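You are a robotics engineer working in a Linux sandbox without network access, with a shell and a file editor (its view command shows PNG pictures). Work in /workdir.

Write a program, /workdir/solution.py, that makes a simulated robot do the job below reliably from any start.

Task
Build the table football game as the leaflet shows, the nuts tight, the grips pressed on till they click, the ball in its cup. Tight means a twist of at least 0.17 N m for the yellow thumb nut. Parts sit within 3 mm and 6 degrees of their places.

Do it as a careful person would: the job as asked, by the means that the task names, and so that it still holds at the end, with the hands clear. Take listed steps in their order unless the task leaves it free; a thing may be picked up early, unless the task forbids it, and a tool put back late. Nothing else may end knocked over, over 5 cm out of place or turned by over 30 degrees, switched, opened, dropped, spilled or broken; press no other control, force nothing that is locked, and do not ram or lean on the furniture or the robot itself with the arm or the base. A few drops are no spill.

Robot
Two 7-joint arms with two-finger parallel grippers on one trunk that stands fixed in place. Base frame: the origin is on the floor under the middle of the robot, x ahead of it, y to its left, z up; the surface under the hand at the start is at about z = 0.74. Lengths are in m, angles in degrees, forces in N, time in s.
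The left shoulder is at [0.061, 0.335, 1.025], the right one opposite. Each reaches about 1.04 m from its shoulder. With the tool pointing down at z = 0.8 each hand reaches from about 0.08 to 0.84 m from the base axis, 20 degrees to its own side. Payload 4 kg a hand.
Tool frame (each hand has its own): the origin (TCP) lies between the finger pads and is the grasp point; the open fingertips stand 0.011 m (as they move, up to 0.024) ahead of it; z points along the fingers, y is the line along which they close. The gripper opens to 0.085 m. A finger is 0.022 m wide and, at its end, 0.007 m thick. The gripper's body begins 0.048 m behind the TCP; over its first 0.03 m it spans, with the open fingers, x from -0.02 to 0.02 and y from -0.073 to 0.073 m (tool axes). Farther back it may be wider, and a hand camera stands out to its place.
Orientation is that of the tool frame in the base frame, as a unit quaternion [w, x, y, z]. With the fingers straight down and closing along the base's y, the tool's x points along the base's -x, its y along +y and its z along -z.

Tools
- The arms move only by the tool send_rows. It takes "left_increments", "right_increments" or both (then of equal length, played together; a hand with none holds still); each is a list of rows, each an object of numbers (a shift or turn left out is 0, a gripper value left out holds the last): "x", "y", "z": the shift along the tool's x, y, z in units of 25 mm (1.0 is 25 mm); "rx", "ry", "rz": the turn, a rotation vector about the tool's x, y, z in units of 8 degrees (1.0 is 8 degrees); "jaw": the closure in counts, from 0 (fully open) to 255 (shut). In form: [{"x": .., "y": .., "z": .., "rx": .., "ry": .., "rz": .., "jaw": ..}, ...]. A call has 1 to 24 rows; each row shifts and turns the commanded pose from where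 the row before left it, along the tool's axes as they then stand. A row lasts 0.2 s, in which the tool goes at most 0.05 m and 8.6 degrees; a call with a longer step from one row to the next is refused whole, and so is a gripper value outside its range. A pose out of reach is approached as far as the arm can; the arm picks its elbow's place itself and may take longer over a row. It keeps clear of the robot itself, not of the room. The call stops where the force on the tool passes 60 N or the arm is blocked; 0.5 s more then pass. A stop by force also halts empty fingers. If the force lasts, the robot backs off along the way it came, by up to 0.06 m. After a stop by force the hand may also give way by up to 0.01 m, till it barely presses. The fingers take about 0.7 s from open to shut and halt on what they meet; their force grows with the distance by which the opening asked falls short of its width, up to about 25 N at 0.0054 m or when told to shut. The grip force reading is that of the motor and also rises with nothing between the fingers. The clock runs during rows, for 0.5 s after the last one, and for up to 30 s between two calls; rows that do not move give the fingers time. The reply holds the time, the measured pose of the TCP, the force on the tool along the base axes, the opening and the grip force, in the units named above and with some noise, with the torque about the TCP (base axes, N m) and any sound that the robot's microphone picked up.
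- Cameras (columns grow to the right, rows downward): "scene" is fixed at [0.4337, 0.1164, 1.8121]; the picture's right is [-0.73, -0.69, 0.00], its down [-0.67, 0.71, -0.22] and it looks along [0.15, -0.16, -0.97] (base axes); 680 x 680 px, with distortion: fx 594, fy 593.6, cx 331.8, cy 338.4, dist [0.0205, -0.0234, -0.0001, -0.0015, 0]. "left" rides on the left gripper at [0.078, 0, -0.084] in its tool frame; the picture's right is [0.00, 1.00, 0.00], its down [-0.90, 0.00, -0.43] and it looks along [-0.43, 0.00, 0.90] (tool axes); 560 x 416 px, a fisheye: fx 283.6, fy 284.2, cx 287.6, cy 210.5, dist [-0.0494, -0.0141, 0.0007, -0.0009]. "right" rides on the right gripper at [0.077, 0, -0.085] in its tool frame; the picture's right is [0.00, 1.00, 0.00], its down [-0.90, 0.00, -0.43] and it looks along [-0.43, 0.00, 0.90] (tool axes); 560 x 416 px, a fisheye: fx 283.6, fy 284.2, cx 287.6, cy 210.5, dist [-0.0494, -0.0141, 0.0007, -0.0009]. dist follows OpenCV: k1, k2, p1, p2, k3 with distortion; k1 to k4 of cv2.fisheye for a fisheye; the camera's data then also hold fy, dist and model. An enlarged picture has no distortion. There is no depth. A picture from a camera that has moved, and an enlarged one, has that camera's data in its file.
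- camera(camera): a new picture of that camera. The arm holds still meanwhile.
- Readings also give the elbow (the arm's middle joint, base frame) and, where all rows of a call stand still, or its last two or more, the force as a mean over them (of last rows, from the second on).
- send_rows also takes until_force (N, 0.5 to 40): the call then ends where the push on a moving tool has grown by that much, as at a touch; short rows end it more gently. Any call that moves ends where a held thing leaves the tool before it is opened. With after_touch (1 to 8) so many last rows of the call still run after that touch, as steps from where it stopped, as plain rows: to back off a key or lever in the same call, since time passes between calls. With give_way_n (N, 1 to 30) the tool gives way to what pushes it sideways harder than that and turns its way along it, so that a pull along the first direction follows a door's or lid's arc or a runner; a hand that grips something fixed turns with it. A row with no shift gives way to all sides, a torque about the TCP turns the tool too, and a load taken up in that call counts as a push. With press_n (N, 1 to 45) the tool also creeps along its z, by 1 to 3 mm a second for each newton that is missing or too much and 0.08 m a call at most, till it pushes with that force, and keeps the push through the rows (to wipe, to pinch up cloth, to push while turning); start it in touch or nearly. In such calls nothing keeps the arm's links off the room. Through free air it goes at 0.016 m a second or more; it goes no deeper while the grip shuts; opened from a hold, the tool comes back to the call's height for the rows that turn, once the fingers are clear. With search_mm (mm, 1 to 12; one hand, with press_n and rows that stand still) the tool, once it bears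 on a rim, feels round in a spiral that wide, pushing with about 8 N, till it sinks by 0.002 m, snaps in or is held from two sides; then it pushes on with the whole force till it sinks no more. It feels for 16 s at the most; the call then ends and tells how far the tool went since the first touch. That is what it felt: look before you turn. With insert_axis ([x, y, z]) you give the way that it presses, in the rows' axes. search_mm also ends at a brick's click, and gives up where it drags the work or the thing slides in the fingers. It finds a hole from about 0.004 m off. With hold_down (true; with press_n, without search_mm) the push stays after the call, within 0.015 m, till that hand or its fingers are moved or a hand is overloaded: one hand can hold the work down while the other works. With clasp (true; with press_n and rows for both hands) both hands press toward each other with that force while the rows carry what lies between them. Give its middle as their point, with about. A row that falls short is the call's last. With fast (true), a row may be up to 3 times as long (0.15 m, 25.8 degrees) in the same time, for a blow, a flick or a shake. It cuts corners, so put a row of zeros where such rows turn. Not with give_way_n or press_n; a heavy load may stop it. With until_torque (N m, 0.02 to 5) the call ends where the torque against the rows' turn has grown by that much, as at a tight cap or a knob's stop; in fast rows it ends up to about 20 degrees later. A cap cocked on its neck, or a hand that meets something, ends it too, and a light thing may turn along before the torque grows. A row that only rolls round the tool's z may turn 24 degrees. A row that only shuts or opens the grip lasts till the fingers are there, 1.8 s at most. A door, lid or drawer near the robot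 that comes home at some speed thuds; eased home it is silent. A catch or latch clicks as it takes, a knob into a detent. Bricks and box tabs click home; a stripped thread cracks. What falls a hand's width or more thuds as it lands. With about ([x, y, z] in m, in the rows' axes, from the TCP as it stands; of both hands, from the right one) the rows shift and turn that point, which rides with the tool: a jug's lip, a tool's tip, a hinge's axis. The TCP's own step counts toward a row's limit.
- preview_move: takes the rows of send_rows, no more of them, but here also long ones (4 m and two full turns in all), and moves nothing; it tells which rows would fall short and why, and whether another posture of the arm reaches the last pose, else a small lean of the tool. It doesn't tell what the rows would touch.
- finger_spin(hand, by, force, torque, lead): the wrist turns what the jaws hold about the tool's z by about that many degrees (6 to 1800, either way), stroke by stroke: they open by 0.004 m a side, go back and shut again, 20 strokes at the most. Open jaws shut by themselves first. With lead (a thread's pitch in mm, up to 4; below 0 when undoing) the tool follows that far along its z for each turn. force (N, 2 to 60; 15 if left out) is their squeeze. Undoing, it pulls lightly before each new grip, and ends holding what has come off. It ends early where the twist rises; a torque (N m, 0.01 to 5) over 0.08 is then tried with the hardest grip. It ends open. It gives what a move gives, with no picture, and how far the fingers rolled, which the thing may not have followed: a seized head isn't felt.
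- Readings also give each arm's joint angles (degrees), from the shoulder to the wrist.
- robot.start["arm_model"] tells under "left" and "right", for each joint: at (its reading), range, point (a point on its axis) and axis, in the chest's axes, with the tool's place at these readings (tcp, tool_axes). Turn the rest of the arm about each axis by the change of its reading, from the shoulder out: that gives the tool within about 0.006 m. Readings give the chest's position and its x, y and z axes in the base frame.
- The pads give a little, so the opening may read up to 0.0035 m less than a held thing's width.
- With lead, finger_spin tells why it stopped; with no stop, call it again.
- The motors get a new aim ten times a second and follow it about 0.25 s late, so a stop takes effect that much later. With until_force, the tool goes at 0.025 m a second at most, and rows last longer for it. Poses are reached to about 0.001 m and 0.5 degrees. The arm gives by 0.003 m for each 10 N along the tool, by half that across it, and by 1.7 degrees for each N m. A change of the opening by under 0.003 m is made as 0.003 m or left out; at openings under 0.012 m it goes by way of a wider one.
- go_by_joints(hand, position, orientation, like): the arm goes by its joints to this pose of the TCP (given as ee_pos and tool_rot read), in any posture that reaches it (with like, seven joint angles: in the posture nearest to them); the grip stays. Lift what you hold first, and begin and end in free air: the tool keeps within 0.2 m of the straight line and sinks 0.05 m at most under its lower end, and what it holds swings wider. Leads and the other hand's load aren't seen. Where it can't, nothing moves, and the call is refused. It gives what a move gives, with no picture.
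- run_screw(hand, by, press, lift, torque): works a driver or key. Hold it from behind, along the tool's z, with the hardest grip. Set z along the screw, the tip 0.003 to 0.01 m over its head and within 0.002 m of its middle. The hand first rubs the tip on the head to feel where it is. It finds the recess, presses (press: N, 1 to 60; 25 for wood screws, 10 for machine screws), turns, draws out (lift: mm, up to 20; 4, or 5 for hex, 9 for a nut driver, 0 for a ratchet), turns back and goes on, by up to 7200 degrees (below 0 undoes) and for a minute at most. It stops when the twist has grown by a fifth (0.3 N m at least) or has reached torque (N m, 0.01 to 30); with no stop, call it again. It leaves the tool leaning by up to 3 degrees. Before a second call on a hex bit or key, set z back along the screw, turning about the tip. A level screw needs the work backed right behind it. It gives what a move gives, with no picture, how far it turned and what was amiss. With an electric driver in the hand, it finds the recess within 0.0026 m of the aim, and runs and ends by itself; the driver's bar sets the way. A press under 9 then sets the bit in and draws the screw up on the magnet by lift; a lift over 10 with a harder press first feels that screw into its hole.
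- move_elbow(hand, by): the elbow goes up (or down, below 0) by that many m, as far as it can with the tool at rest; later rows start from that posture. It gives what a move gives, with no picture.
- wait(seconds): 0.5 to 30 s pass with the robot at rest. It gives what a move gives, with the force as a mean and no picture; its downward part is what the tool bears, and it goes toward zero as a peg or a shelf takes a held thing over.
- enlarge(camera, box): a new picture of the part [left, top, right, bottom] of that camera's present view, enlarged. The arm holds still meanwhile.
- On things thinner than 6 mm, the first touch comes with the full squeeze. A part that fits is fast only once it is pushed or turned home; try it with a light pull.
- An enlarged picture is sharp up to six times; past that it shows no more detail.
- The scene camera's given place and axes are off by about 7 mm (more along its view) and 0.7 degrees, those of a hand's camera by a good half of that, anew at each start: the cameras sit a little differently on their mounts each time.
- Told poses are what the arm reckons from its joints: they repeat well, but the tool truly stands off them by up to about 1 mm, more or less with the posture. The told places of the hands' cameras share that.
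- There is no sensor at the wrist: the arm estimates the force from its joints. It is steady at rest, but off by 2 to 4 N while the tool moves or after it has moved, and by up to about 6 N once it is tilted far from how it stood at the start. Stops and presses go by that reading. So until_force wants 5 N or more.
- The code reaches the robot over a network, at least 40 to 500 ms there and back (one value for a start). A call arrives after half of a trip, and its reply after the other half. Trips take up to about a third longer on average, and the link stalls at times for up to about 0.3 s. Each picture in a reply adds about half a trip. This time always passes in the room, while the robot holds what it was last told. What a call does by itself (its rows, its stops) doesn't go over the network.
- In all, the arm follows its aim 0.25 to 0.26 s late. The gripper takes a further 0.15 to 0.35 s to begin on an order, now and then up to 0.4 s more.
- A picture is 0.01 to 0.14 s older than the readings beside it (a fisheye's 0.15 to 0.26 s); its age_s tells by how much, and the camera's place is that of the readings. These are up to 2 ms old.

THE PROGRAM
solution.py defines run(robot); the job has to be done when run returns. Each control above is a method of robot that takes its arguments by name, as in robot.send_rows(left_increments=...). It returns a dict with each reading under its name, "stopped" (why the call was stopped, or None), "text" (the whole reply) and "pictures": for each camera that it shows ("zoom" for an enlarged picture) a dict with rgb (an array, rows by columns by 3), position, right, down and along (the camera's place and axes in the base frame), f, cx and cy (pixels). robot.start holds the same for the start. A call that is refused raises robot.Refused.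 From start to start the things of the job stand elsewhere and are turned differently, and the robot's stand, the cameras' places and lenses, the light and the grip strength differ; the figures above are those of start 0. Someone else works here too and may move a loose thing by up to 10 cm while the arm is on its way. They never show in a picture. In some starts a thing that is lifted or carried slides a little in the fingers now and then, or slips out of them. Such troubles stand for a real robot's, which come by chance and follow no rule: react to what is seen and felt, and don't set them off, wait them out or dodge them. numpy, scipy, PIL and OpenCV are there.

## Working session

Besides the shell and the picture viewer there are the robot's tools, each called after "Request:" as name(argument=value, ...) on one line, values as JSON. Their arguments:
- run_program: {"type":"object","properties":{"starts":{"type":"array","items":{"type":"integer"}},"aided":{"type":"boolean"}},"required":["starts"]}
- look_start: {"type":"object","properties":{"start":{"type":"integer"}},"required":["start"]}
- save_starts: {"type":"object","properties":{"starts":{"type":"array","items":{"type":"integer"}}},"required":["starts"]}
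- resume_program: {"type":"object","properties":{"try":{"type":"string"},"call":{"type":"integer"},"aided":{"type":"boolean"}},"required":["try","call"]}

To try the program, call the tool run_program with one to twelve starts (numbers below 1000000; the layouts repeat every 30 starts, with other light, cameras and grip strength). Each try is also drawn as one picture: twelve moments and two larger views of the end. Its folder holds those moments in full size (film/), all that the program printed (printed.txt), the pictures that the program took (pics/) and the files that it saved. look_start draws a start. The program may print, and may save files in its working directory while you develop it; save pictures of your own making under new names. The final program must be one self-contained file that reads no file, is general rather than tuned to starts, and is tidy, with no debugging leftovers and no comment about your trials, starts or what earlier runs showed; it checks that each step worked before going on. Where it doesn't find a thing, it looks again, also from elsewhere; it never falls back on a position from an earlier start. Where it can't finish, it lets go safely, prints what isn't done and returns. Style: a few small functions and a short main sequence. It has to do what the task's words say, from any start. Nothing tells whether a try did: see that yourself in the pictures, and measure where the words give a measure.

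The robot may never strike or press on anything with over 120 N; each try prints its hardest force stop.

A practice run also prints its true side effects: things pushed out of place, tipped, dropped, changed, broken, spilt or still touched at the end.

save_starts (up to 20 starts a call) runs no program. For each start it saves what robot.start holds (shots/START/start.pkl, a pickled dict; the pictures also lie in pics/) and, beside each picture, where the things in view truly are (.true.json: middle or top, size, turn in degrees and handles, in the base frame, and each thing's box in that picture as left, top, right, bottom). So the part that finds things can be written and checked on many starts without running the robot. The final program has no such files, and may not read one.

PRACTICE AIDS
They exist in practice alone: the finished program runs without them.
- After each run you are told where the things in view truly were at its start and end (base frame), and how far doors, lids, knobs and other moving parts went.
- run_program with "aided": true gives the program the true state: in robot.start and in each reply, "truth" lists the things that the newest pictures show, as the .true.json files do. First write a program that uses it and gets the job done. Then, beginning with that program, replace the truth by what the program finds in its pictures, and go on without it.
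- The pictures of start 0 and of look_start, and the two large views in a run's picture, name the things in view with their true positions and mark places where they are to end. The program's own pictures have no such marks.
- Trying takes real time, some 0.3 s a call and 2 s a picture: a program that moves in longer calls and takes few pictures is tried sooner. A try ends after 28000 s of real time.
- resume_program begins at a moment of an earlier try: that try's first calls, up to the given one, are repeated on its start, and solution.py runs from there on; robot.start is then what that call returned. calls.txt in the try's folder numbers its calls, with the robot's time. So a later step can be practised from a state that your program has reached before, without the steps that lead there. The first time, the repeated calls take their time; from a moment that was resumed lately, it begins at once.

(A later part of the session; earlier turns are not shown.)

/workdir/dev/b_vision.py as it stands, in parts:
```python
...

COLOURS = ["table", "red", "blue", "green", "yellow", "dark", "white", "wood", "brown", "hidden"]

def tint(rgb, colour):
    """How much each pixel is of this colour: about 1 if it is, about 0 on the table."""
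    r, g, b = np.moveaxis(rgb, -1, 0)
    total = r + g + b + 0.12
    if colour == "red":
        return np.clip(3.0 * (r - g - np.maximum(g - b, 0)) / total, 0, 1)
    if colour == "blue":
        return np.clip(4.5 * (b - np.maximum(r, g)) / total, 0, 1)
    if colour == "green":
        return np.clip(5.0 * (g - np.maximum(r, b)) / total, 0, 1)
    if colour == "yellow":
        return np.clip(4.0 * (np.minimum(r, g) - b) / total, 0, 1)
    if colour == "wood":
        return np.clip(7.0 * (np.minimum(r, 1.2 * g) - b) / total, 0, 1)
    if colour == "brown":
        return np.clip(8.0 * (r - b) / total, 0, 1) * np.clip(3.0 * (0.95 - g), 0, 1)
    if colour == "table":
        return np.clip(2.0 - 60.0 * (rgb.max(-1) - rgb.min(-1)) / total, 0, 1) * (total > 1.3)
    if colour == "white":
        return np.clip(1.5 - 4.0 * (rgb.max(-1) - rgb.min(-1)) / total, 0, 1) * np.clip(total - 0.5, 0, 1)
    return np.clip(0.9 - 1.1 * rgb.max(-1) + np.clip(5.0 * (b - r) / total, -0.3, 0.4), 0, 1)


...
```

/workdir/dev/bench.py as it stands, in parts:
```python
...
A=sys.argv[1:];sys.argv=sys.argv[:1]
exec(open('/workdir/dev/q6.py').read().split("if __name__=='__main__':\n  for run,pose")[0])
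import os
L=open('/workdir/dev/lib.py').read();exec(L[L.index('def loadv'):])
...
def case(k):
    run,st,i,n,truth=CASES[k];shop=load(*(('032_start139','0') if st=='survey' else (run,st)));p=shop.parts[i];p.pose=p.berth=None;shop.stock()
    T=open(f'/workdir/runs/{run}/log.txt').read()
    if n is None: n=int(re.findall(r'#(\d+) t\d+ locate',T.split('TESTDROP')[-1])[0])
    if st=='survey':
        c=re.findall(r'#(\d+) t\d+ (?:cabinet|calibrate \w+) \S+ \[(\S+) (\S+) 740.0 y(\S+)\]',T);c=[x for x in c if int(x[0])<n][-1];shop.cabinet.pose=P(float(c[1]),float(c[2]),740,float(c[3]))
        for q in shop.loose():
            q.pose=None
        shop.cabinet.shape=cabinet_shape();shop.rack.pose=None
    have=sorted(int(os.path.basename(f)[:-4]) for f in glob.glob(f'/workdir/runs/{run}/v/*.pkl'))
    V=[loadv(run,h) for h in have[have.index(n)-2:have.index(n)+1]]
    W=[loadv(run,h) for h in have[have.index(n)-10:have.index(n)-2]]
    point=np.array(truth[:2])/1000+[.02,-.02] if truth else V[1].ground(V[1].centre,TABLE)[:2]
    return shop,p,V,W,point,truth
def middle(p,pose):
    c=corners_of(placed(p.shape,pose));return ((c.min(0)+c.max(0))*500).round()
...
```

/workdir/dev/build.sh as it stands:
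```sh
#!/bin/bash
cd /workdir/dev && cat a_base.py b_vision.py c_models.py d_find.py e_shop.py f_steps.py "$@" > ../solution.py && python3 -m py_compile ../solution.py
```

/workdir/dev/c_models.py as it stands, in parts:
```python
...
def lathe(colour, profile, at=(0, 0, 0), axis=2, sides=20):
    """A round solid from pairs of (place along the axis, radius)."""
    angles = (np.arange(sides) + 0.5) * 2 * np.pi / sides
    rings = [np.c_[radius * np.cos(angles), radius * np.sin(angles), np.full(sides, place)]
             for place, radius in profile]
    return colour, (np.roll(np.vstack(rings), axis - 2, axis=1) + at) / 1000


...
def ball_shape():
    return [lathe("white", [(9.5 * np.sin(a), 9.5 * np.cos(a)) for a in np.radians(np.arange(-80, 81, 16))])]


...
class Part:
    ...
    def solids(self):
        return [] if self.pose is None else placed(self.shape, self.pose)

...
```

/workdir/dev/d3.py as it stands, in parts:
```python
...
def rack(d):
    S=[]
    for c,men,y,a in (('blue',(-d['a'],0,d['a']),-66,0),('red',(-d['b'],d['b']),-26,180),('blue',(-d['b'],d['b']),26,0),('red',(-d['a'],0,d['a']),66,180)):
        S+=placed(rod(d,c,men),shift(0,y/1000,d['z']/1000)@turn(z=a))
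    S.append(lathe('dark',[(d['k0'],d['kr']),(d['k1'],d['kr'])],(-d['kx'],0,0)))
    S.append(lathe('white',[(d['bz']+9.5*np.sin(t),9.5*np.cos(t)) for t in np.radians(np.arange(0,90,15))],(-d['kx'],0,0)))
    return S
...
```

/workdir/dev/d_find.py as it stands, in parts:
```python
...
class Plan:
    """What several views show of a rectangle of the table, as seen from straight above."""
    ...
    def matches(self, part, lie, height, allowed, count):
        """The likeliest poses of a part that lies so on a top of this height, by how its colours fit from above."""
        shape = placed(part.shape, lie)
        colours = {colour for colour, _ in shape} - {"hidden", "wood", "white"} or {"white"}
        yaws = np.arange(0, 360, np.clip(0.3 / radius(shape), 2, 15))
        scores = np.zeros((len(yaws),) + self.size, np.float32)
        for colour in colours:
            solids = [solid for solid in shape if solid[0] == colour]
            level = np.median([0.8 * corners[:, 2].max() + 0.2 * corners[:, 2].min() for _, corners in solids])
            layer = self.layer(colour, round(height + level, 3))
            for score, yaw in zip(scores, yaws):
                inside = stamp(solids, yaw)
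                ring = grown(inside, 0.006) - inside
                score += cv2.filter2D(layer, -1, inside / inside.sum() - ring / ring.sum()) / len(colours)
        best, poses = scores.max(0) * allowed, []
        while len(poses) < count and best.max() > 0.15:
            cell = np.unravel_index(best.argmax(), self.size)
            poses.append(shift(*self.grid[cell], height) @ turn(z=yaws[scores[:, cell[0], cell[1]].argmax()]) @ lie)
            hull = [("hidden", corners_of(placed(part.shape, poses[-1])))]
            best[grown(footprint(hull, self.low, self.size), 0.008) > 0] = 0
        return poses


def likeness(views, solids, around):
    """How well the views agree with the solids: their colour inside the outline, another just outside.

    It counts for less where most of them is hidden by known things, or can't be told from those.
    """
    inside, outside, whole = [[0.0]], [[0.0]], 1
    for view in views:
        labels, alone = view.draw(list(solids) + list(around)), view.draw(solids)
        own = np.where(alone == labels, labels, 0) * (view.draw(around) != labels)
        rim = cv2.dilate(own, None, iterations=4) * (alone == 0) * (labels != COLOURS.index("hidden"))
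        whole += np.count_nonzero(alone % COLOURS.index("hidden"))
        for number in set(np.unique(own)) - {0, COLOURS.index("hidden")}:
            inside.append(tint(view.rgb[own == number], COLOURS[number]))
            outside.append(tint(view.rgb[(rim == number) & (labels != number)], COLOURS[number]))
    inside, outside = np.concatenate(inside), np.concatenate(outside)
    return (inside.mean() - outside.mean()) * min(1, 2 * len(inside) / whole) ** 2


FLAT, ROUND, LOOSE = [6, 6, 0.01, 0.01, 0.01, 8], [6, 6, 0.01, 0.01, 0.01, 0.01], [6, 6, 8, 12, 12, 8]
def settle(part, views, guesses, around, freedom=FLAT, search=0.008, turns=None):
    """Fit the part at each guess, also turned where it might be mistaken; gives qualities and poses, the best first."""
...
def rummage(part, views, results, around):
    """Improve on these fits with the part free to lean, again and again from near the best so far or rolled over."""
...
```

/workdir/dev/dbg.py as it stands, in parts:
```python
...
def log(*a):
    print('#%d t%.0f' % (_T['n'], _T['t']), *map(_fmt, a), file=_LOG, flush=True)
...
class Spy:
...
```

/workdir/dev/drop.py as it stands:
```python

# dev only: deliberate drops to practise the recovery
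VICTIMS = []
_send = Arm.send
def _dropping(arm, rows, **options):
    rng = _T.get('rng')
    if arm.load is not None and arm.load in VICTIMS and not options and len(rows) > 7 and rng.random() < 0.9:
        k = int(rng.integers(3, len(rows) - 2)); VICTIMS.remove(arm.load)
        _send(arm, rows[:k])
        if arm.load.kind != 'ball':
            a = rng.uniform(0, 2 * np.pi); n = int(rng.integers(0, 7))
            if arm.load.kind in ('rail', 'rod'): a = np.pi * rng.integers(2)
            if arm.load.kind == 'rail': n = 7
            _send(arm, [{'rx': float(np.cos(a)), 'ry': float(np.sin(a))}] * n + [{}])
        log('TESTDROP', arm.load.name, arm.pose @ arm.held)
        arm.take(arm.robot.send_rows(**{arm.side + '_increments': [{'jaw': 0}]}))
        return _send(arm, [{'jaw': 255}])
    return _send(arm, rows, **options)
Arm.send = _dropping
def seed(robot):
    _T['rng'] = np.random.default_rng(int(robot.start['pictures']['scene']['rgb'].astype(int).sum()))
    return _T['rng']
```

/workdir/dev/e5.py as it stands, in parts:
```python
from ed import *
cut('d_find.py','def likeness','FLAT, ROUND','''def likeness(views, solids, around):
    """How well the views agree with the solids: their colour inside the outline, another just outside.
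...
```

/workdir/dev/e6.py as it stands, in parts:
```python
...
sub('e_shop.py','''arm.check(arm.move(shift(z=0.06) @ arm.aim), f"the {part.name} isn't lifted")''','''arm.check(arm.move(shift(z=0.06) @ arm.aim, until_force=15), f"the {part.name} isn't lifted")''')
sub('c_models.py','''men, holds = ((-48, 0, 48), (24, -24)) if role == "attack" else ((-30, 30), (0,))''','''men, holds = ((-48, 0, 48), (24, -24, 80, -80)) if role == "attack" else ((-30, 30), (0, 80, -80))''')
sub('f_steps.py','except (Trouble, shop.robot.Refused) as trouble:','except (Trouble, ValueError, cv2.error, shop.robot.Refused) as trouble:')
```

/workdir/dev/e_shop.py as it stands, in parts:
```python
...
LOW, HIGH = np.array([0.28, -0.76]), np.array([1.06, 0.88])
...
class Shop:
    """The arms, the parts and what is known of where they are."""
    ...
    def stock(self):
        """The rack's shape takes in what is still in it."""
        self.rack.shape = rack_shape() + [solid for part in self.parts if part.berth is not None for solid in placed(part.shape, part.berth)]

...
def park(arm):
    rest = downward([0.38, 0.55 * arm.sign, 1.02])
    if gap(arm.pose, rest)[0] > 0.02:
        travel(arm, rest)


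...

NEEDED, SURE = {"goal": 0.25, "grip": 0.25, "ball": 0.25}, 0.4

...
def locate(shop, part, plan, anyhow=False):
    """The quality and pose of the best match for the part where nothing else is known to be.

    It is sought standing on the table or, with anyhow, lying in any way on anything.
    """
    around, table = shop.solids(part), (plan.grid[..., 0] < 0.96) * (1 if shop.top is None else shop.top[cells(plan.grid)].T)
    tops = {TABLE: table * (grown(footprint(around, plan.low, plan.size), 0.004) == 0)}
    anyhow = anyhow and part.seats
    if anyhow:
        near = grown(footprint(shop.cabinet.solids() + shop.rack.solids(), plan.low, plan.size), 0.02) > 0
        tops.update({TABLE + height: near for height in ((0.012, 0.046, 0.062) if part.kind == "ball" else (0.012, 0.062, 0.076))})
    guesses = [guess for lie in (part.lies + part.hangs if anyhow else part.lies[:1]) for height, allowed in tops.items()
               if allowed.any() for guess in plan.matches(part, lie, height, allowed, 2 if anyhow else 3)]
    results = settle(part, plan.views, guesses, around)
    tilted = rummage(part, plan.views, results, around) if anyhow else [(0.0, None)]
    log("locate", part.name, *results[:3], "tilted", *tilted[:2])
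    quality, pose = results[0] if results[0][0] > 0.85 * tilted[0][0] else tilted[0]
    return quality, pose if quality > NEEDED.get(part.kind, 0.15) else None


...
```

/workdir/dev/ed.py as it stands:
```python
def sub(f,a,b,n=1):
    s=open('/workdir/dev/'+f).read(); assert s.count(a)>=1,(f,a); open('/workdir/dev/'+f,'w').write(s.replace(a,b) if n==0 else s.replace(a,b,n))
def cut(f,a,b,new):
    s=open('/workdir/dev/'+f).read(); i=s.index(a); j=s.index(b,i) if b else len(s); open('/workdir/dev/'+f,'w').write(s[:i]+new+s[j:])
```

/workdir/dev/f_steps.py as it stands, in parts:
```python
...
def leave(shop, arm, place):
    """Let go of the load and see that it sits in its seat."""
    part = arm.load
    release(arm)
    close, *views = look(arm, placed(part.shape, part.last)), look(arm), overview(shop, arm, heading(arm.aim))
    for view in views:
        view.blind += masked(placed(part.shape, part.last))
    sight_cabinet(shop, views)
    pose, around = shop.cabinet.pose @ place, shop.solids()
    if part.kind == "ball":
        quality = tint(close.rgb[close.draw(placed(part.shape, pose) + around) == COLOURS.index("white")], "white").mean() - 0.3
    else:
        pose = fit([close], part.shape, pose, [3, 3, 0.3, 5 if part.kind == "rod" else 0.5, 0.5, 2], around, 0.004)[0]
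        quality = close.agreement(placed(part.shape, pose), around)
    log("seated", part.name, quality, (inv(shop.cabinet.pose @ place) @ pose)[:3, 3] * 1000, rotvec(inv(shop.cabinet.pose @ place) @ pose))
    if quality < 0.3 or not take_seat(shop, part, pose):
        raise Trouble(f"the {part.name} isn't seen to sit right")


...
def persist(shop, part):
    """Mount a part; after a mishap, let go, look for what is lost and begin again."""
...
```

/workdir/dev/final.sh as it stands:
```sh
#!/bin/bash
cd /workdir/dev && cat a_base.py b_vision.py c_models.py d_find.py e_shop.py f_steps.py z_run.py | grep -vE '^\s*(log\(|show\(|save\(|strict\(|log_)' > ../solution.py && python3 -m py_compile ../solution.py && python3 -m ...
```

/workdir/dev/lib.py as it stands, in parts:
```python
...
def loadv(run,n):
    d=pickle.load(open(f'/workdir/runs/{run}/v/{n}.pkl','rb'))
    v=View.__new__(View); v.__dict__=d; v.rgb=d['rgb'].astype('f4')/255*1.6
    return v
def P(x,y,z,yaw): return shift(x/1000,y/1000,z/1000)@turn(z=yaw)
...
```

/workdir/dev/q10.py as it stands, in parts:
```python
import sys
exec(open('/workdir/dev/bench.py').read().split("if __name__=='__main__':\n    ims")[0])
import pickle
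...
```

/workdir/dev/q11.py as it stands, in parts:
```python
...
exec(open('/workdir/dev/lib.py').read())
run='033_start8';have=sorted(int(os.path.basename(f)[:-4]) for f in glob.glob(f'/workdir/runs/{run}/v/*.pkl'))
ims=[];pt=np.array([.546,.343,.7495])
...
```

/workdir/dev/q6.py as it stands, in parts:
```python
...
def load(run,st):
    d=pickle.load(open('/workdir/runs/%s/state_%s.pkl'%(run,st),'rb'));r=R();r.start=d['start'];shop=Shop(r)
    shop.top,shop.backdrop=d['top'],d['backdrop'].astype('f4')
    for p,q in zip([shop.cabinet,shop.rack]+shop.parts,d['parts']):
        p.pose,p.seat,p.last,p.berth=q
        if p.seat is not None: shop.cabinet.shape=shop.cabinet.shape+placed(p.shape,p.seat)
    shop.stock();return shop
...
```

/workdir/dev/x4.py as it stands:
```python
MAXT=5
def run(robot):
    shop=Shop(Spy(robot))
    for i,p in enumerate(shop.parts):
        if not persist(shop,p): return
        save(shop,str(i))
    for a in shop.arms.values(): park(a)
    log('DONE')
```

View /workdir/dev/v.png

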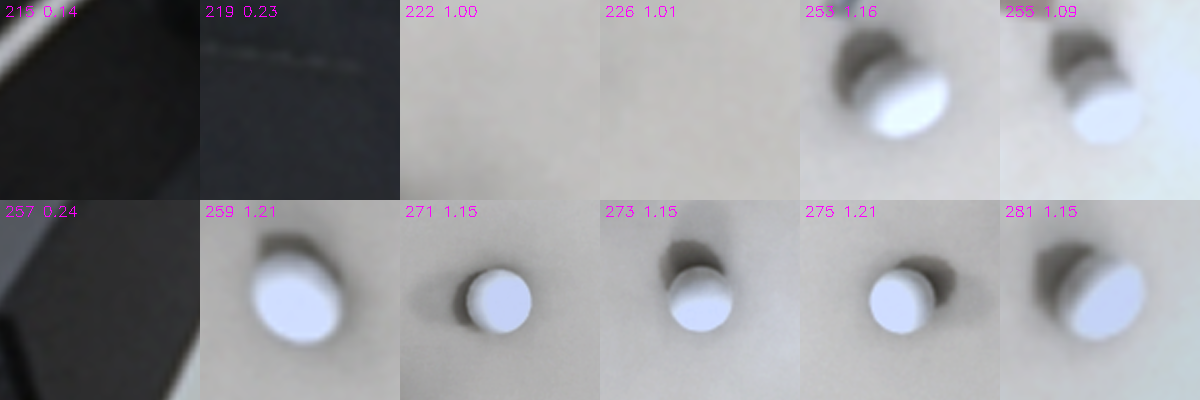

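```bash
cd /workdir/dev; cat > e7.py <<'EOF'
from ed import *
sub('b_vision.py','"wood", "brown", "hidden"]','"wood", "brown", "hidden", "bright"]')
sub('b_vision.py','''    if colour == "white":
''','''    if colour == "bright":
        return np.clip(2.5 * (rgb.mean(-1) - 0.75), 0, 1.2) * tint(rgb, "white")
    if colour == "white":
''')
sub('c_models.py','return [lathe("white", [(9.5','return [lathe("bright", [(9.5')
sub('d_find.py','''- {"hidden", "wood", "white"} or {"white"}''','''- {"hidden", "wood", "white", "bright"} or {"bright"}''')
sub('d_find.py','''whole += np.count_nonzero(alone % COLOURS.index("hidden"))''','''whole += np.count_nonzero(alone * (alone != COLOURS.index("hidden")))''')
sub('f_steps.py','== COLOURS.index("white")], "white")','== COLOURS.index("bright")], "white")')
EOF
python3 e7.py; cat > q12.py <<'EOF'
import sys
exec(open('/workdir/dev/bench.py').read().split("if __name__=='__main__':\n    ims")[0])
def views(run,n,k):
    have=sorted(int(os.path.basename(f)[:-4]) for f in glob.glob(f'/workdir/runs/{run}/v/*.pkl'))
    return [loadv(run,h) for h in have[have.index(n)-k+1:have.index(n)+1]]
run='033_start8';shop=load(run,'room');p=shop.parts[18];p.berth=None;shop.stock();point=np.array([.55,.33])
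for n in (275,303,331):
    V=views(run,n,3);W=views(run,n,11)[:8]
    q,pose=locate(shop,p,Plan(V,point-.12,point+.12,shop.solids()),anyhow=True);print('table',q,pose is not None and middle(p,pose))
    q,pose=locate(shop,p,Plan(W,LOW,HIGH,shop.solids()),anyhow=True);print(' wide',q,pose is not None and middle(p,pose))
    print(' single',[(round(r[0],2),middle(p,r[1]).tolist()) for r in (settle(p,[v],[P(546,343,749.5,0)],shop.solids(),ROUND,0.005,1)[0] for v in V) if r[1] is not None])
shop,p,V,W,point,truth=case(12)
q,pose=locate(shop,p,Plan(V,point-.12,point+.12,shop.solids()),anyhow=True);print('cup',q,pose is not None and middle(p,pose),shop.cabinet.pose@p.seats[0])
q,pose=locate(shop,p,Plan(W,LOW,HIGH,shop.solids()),anyhow=True);print(' wide',q,pose is not None and middle(p,pose))
for s in (120,121,122,123,125,127,129,132,134,135):
    run='030_start%d'%s;shop=load(run,'17');p=shop.parts[18];p.pose,p.berth=shop.rack.pose@p.berth,None;shop.stock()
    for n,q0,rest in re.findall(r'#(\d+) t\d+ inspect small ball (\S+) \S+ (\[.*?\])',open(f'/workdir/runs/{run}/log.txt').read()):
        r=settle(p,[loadv(run,int(n))],[p.pose],shop.solids(p),ROUND,0.005,1)[0]
        print(s,n,q0,rest,'->',round(r[0],2),r[1] is not None and (r[1][:3,3]*1000).round(1))
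EOF
timeout 570 python3 q12.py
```

```text
table 0.3757141595979021 [546. 343. 749.]
 wide 0.3438172922988376 [545. 340. 757.]
 single [(np.float64(0.64), [546.0, 343.0, 749.0]), (np.float64(0.21), [546.0, 343.0, 749.0]), (np.float64(0.36), [547.0, 343.0, 749.0])]
table 0.38878312995976755 [546. 343. 749.]
 wide 0.23165957940140205 False
 single [(np.float64(0.84), [546.0, 344.0, 749.0]), (np.float64(0.23), [546.0, 343.0, 749.0]), (np.float64(0.28), [547.0, 343.0, 749.0])]
table 0.362882782555545 [546. 343. 749.]
 wide 0.3343552440101138 [545. 341. 756.]
 single [(np.float64(0.78), [546.0, 344.0, 749.0]), (np.float64(0.24), [546.0, 343.0, 749.0]), (np.float64(0.33), [546.0, 343.0, 749.0])]
cup 0.5409158004556343 [402. -56. 795.] [[-0.    1.   -0.    0.4 ]
 [-1.   -0.    0.   -0.05]
 [ 0.    0.    1.    0.8 ]
 [ 0.    0.    0.    1.  ]]
 wide 0.500077645447945 [401. -55. 795.]
120 746 0.611 [572.4 259.9 795.5 y0.1] -> 0.4 [572.3 259.8 795.5]
121 770 0.5877 [572.7 360.1 795.5 y-0.0] -> 0.38 [572.5 360.1 795.5]
122 761 0.5437 [572.1 360.3 795.5 y0.0] -> 0.36 [571.9 360.1 795.5]
123 774 0.5673 [572.2 360.4 795.5 y0.0] -> 0.36 [572.1 360.4 795.5]
125 797 0.547 [572.9 360.4 795.5 y0.0] -> 0.35 [572.7 360.3 795.5]
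127 820 0.5803 [571.8 360.8 795.5 y0.2] -> 0.34 [571.7 360.7 795.5]
129 762 0.5983 [572.0 309.0 795.5 y0.1] -> 0.38 [572.  309.  795.5]
132 793 0.5827 [622.7 410.0 795.5 y0.1] -> 0.38 [622.5 409.9 795.5]
134 799 0.5798 [571.8 359.5 795.5 y-0.1] -> 0.35 [571.7 359.4 795.5]
135 768 0.5996 [572.5 359.8 795.5 y0.0] -> 0.36 [572.4 359.8 795.5]
```

```bash
cd /workdir/dev; sed -i 's/"grip": 0.25, "ball": 0.25}/"grip": 0.25, "ball": 0.2}/' e_shop.py; cat > x10.py <<'EOF'
MAXT=5
def run(robot):
    rng=seed(robot);shop=Shop(Spy(robot))
    p=shop.parts[18];VICTIMS.append(p)
    if persist(shop,p): log('DONE')
    for a in shop.arms.values(): park(a)
EOF
./build.sh dbg.py drop.py x10.py
```

```text
(no output)
```

Request:
run_program(starts=[0,5,8])

```text
start 0: the program ran to its end; ended at 725 s after 292 calls; force stops 0; side effects: none; picture: runs/034_start0/film.png
truly, at the start (base frame, m): football cabinet middle [0.683, -0.043, 0.784], turned -88.0 degrees; red defence rod middle [0.663, 0.234, 0.783], turned -90.0 degrees; blue attack rod middle [0.686, 0.194, 0.783], turned 90.0 degrees; red attack rod middle [0.663, 0.326, 0.783], turned -90.0 degrees; blue defence rod middle [0.686, 0.286, 0.783], turned 90.0 degrees; red goal middle [0.89, -0.215, 0.766], turned 156.0 degrees; red score bar middle [0.501, -0.505, 0.757], turned -135.0 degrees; top rail middle [0.464, -0.017, 0.746], turned 95.0 degrees; blue goal middle [0.548, -0.305, 0.766], turned 161.0 degrees; blue score bar middle [0.464, -0.246, 0.757], turned -31.0 degrees; top rail middle [0.533, -0.057, 0.746], turned -92.0 degrees; small ball middle [0.573, 0.26, 0.795], turned -90.0 degrees; red rod grip middle [0.788, -0.298, 0.749], turned -80.0 degrees; blue rod grip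 middle [0.712, -0.348, 0.749], turned 60.0 degrees; red rod grip middle [0.622, -0.45, 0.749], turned -70.0 degrees; blue rod grip middle [0.529, -0.41, 0.749], turned 81.0 degrees
truly, at the end (base frame, m): football cabinet middle [0.5, -0.06, 0.784], turned -91.0 degrees; red defence rod middle [0.663, 0.234, 0.783], turned -90.0 degrees; blue attack rod middle [0.686, 0.194, 0.783], turned 90.0 degrees; red attack rod middle [0.663, 0.326, 0.783], turned -90.0 degrees; blue defence rod middle [0.686, 0.286, 0.783], turned 90.0 degrees; red goal middle [0.89, -0.215, 0.766], turned 156.0 degrees; red score bar middle [0.501, -0.505, 0.757], turned -135.0 degrees; top rail middle [0.467, 0.33, 0.746], turned 90.0 degrees; blue goal middle [0.548, -0.305, 0.766], turned 161.0 degrees; blue score bar middle [0.593, -0.556, 0.757], turned -31.0 degrees; top rail middle [0.664, 0.418, 0.746], turned 15.0 degrees; small ball middle [0.407, -0.059, 0.795], turned -41.0 degrees; red rod grip middle [0.788, -0.298, 0.749], turned -80.0 degrees; blue rod grip middle [0.712, -0.348, 0.749], turned 60.0 degrees; red rod grip middle [0.622, -0.45, 0.749], turned -70.0 degrees; blue rod grip middle [0.529, -0.41, 0.749], turned 81.0 degrees
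small ball: no way down to the top rail (stopped in row 2 (left hand): the force on the tool changed by as much as was asked)
small ball: the small ball slipped out of the fingers
small ball: no way is found to move the small ball

start 5: the program ran to its end; ended at 568 s after 257 calls; force stops 0; side effects: none; picture: runs/034_start5/film.png
truly, at the start (base frame, m): football cabinet middle [0.71, 0.066, 0.784], turned -89.0 degrees; red defence rod middle [0.664, 0.334, 0.783], turned -90.0 degrees; blue attack rod middle [0.686, 0.294, 0.783], turned 90.0 degrees; red attack rod middle [0.664, 0.426, 0.783], turned -90.0 degrees; blue defence rod middle [0.686, 0.386, 0.783], turned 90.0 degrees; red goal middle [0.651, -0.177, 0.766], turned 123.0 degrees; red score bar middle [0.55, -0.468, 0.757], turned -74.0 degrees; top rail middle [0.479, 0.033, 0.746], turned -90.0 degrees; blue goal middle [0.84, -0.167, 0.766], turned 92.0 degrees; blue score bar middle [0.585, -0.248, 0.757], turned 86.0 degrees; top rail middle [0.561, 0.063, 0.746], turned -89.0 degrees; small ball middle [0.573, 0.36, 0.795], turned -90.0 degrees; red rod grip middle [0.796, -0.232, 0.749], turned -75.0 degrees; blue rod grip middle [0.742, -0.296, 0.749], turned 112.0 degrees; red rod grip middle [0.671, -0.31, 0.749], turned -69.0 degrees; blue rod grip middle [0.464, -0.314, 0.749], turned 62.0 degrees
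truly, at the end (base frame, m): football cabinet middle [0.499, -0.054, 0.784], turned -90.0 degrees; red defence rod middle [0.664, 0.334, 0.783], turned -90.0 degrees; blue attack rod middle [0.686, 0.294, 0.783], turned 90.0 degrees; red attack rod middle [0.664, 0.426, 0.783], turned -90.0 degrees; blue defence rod middle [0.686, 0.386, 0.783], turned 90.0 degrees; red goal middle [0.719, -0.388, 0.766], turned 123.0 degrees; red score bar middle [0.55, -0.468, 0.757], turned -74.0 degrees; top rail middle [0.697, 0.539, 0.746], turned -30.0 degrees; blue goal middle [0.84, -0.167, 0.766], turned 92.0 degrees; blue score bar middle [0.705, -0.475, 0.757], turned 86.0 degrees; top rail middle [0.489, 0.418, 0.746], turned 75.0 degrees; small ball middle [0.406, -0.054, 0.795], turned -116.0 degrees; red rod grip middle [0.796, -0.232, 0.749], turned -75.0 degrees; blue rod grip middle [0.742, -0.296, 0.749], turned 112.0 degrees; red rod grip middle [0.671, -0.31, 0.749], turned -69.0 degrees; blue rod grip middle [0.464, -0.314, 0.749], turned 62.0 degrees
small ball: the small ball slipped out of the fingers

start 8: the program ran to its end; ended at 784 s after 321 calls; force stops 0; side effects: none; picture: runs/034_start8/film.png
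truly, at the start (base frame, m): football cabinet middle [0.715, 0.151, 0.784], turned -68.0 degrees; red defence rod middle [0.663, 0.434, 0.783], turned -90.0 degrees; blue attack rod middle [0.686, 0.394, 0.783], turned 90.0 degrees; red attack rod middle [0.663, 0.526, 0.783], turned -90.0 degrees; blue defence rod middle [0.686, 0.486, 0.783], turned 90.0 degrees; red goal middle [0.593, -0.119, 0.766], turned 159.0 degrees; red score bar middle [0.651, -0.407, 0.757], turned 31.0 degrees; top rail middle [0.462, 0.202, 0.746], turned 89.0 degrees; blue goal middle [0.848, -0.181, 0.766], turned 149.0 degrees; blue score bar middle [0.819, -0.309, 0.757], turned 71.0 degrees; top rail middle [0.517, 0.179, 0.746], turned -91.0 degrees; small ball middle [0.573, 0.46, 0.795], turned -90.0 degrees; red rod grip middle [0.726, -0.111, 0.749], turned -127.0 degrees; blue rod grip middle [0.733, -0.192, 0.749], turned 103.0 degrees; red rod grip middle [0.474, -0.142, 0.749], turned -118.0 degrees; blue rod grip middle [0.545, -0.22, 0.749], turned 119.0 degrees
truly, at the end (base frame, m): football cabinet middle [0.498, -0.054, 0.784], turned -89.0 degrees; red defence rod middle [0.663, 0.434, 0.783], turned -90.0 degrees; blue attack rod middle [0.686, 0.394, 0.783], turned 90.0 degrees; red attack rod middle [0.663, 0.526, 0.783], turned -90.0 degrees; blue defence rod middle [0.686, 0.486, 0.783], turned 90.0 degrees; red goal middle [0.689, -0.28, 0.766], turned 159.0 degrees; red score bar middle [0.651, -0.407, 0.757], turned 31.0 degrees; top rail middle [0.443, 0.368, 0.746], turned 90.0 degrees; blue goal middle [0.848, -0.181, 0.766], turned 149.0 degrees; blue score bar middle [0.819, -0.309, 0.757], turned 71.0 degrees; top rail middle [0.492, 0.544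, 0.746], turned 90.0 degrees; small ball middle [0.405, -0.054, 0.795], turned -115.0 degrees; red rod grip middle [0.587, -0.423, 0.749], turned -127.0 degrees; blue rod grip middle [0.728, -0.38, 0.749], turned 58.0 degrees; red rod grip middle [0.47, -0.404, 0.749], turned -118.0 degrees; blue rod grip middle [0.552, -0.34, 0.749], turned 164.0 degrees
small ball: the small ball slipped out of the fingers
```

```bash
cd /workdir/runs; for d in 034_start*; do echo == $d; grep -E "TESTDROP|TROUBLE|STOPPED|DONE|seated|locate small" $d/log.txt | cut -c1-150; done
```

```text
== 034_start0
#68 t192 TROUBLE no way down to the top rail (stopped in row 2 (left hand): the force on the tool changed by as much as was asked)
#209 t534 TESTDROP small ball [494.6 33.1 887.9 y-0.5 s0.2]
#211 t538 TROUBLE the small ball slipped out of the fingers
#239 t599 locate small ball (0.3338,[494.6 32.8 761.4 y15.7]) (0.1055,[429.3 -38.8 811.4 y15.8]) (0.0792,[423.1 -83.9 749.4 y-0.0]) tilted (0.4179,[49
#239 t599 TROUBLE no way is found to move the small ball
#267 t666 locate small ball (0.5067,[494.6 32.5 761.4 y-0.5]) (0.07292,[427.4 -76.8 811.4 y44.7]) (0.0454,[426.8 -13.9 811.4 y45.3]) tilted (0.5236,[4
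#291 t719 seated small ball 0.6513 [-0.  0.  0.] [0. 0. 0.]
#291 t719 DONE
== 034_start5
#195 t456 TESTDROP small ball [505.3 106.4 884.2 y-0.0 s0.1]
#197 t460 TROUBLE the small ball slipped out of the fingers
#225 t511 locate small ball (0.5473,[504.7 107.4 761.4 y16.0]) (0.06274,[425.6 138.1 749.4 y45.2]) (0.05177,[424.3 -6.2 811.4 y74.0]) tilted (0.5913,[
#256 t563 seated small ball 0.6954 [ 0.  0. -0.] [-0.  0.  0.]
#256 t563 DONE
== 034_start8
#254 t628 TESTDROP small ball [547.6 343.9 871.7 y-0.0 s0.2]
#256 t631 TROUBLE the small ball slipped out of the fingers
#284 t684 locate small ball (0.3457,[547.7 344.2 749.4 y73.5]) (0.03958,[426.1 223.3 749.4 y44.8]) (0,None) tilted (0.338,[547.9 344.1 750.5 y97.5 s21
#284 t684 locate small ball (0.2151,[547.0 343.7 749.4 y14.6]) (0.1955,[938.8 147.5 749.4 y45.1]) (0.07876,[431.2 -100.8 811.4 y14.9]) tilted (0.3142,
#292 t725 locate small ball (0.3774,[547.8 344.0 749.4 y72.9]) (0.04321,[426.0 222.7 749.4 y45.1]) (0,None) tilted (0.4024,[547.9 344.1 750.3 y152.6 s
#320 t778 seated small ball 0.6964 [ 0. -0.  0.] [ 0. -0.  0.]
#320 t778 DONE
```

```bash
cd /workdir/dev; python3 - <<'EOF'
from ed import *
sub('e_shop.py','rummage(part, plan.views, results, around) if anyhow else','rummage(part, plan.views, results, around) if anyhow and part.kind != "ball" else')
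sub('x4.py','MAXT=5','MAXT=9')
EOF
./build.sh dbg.py x4.py
```

```text
(no output)
```

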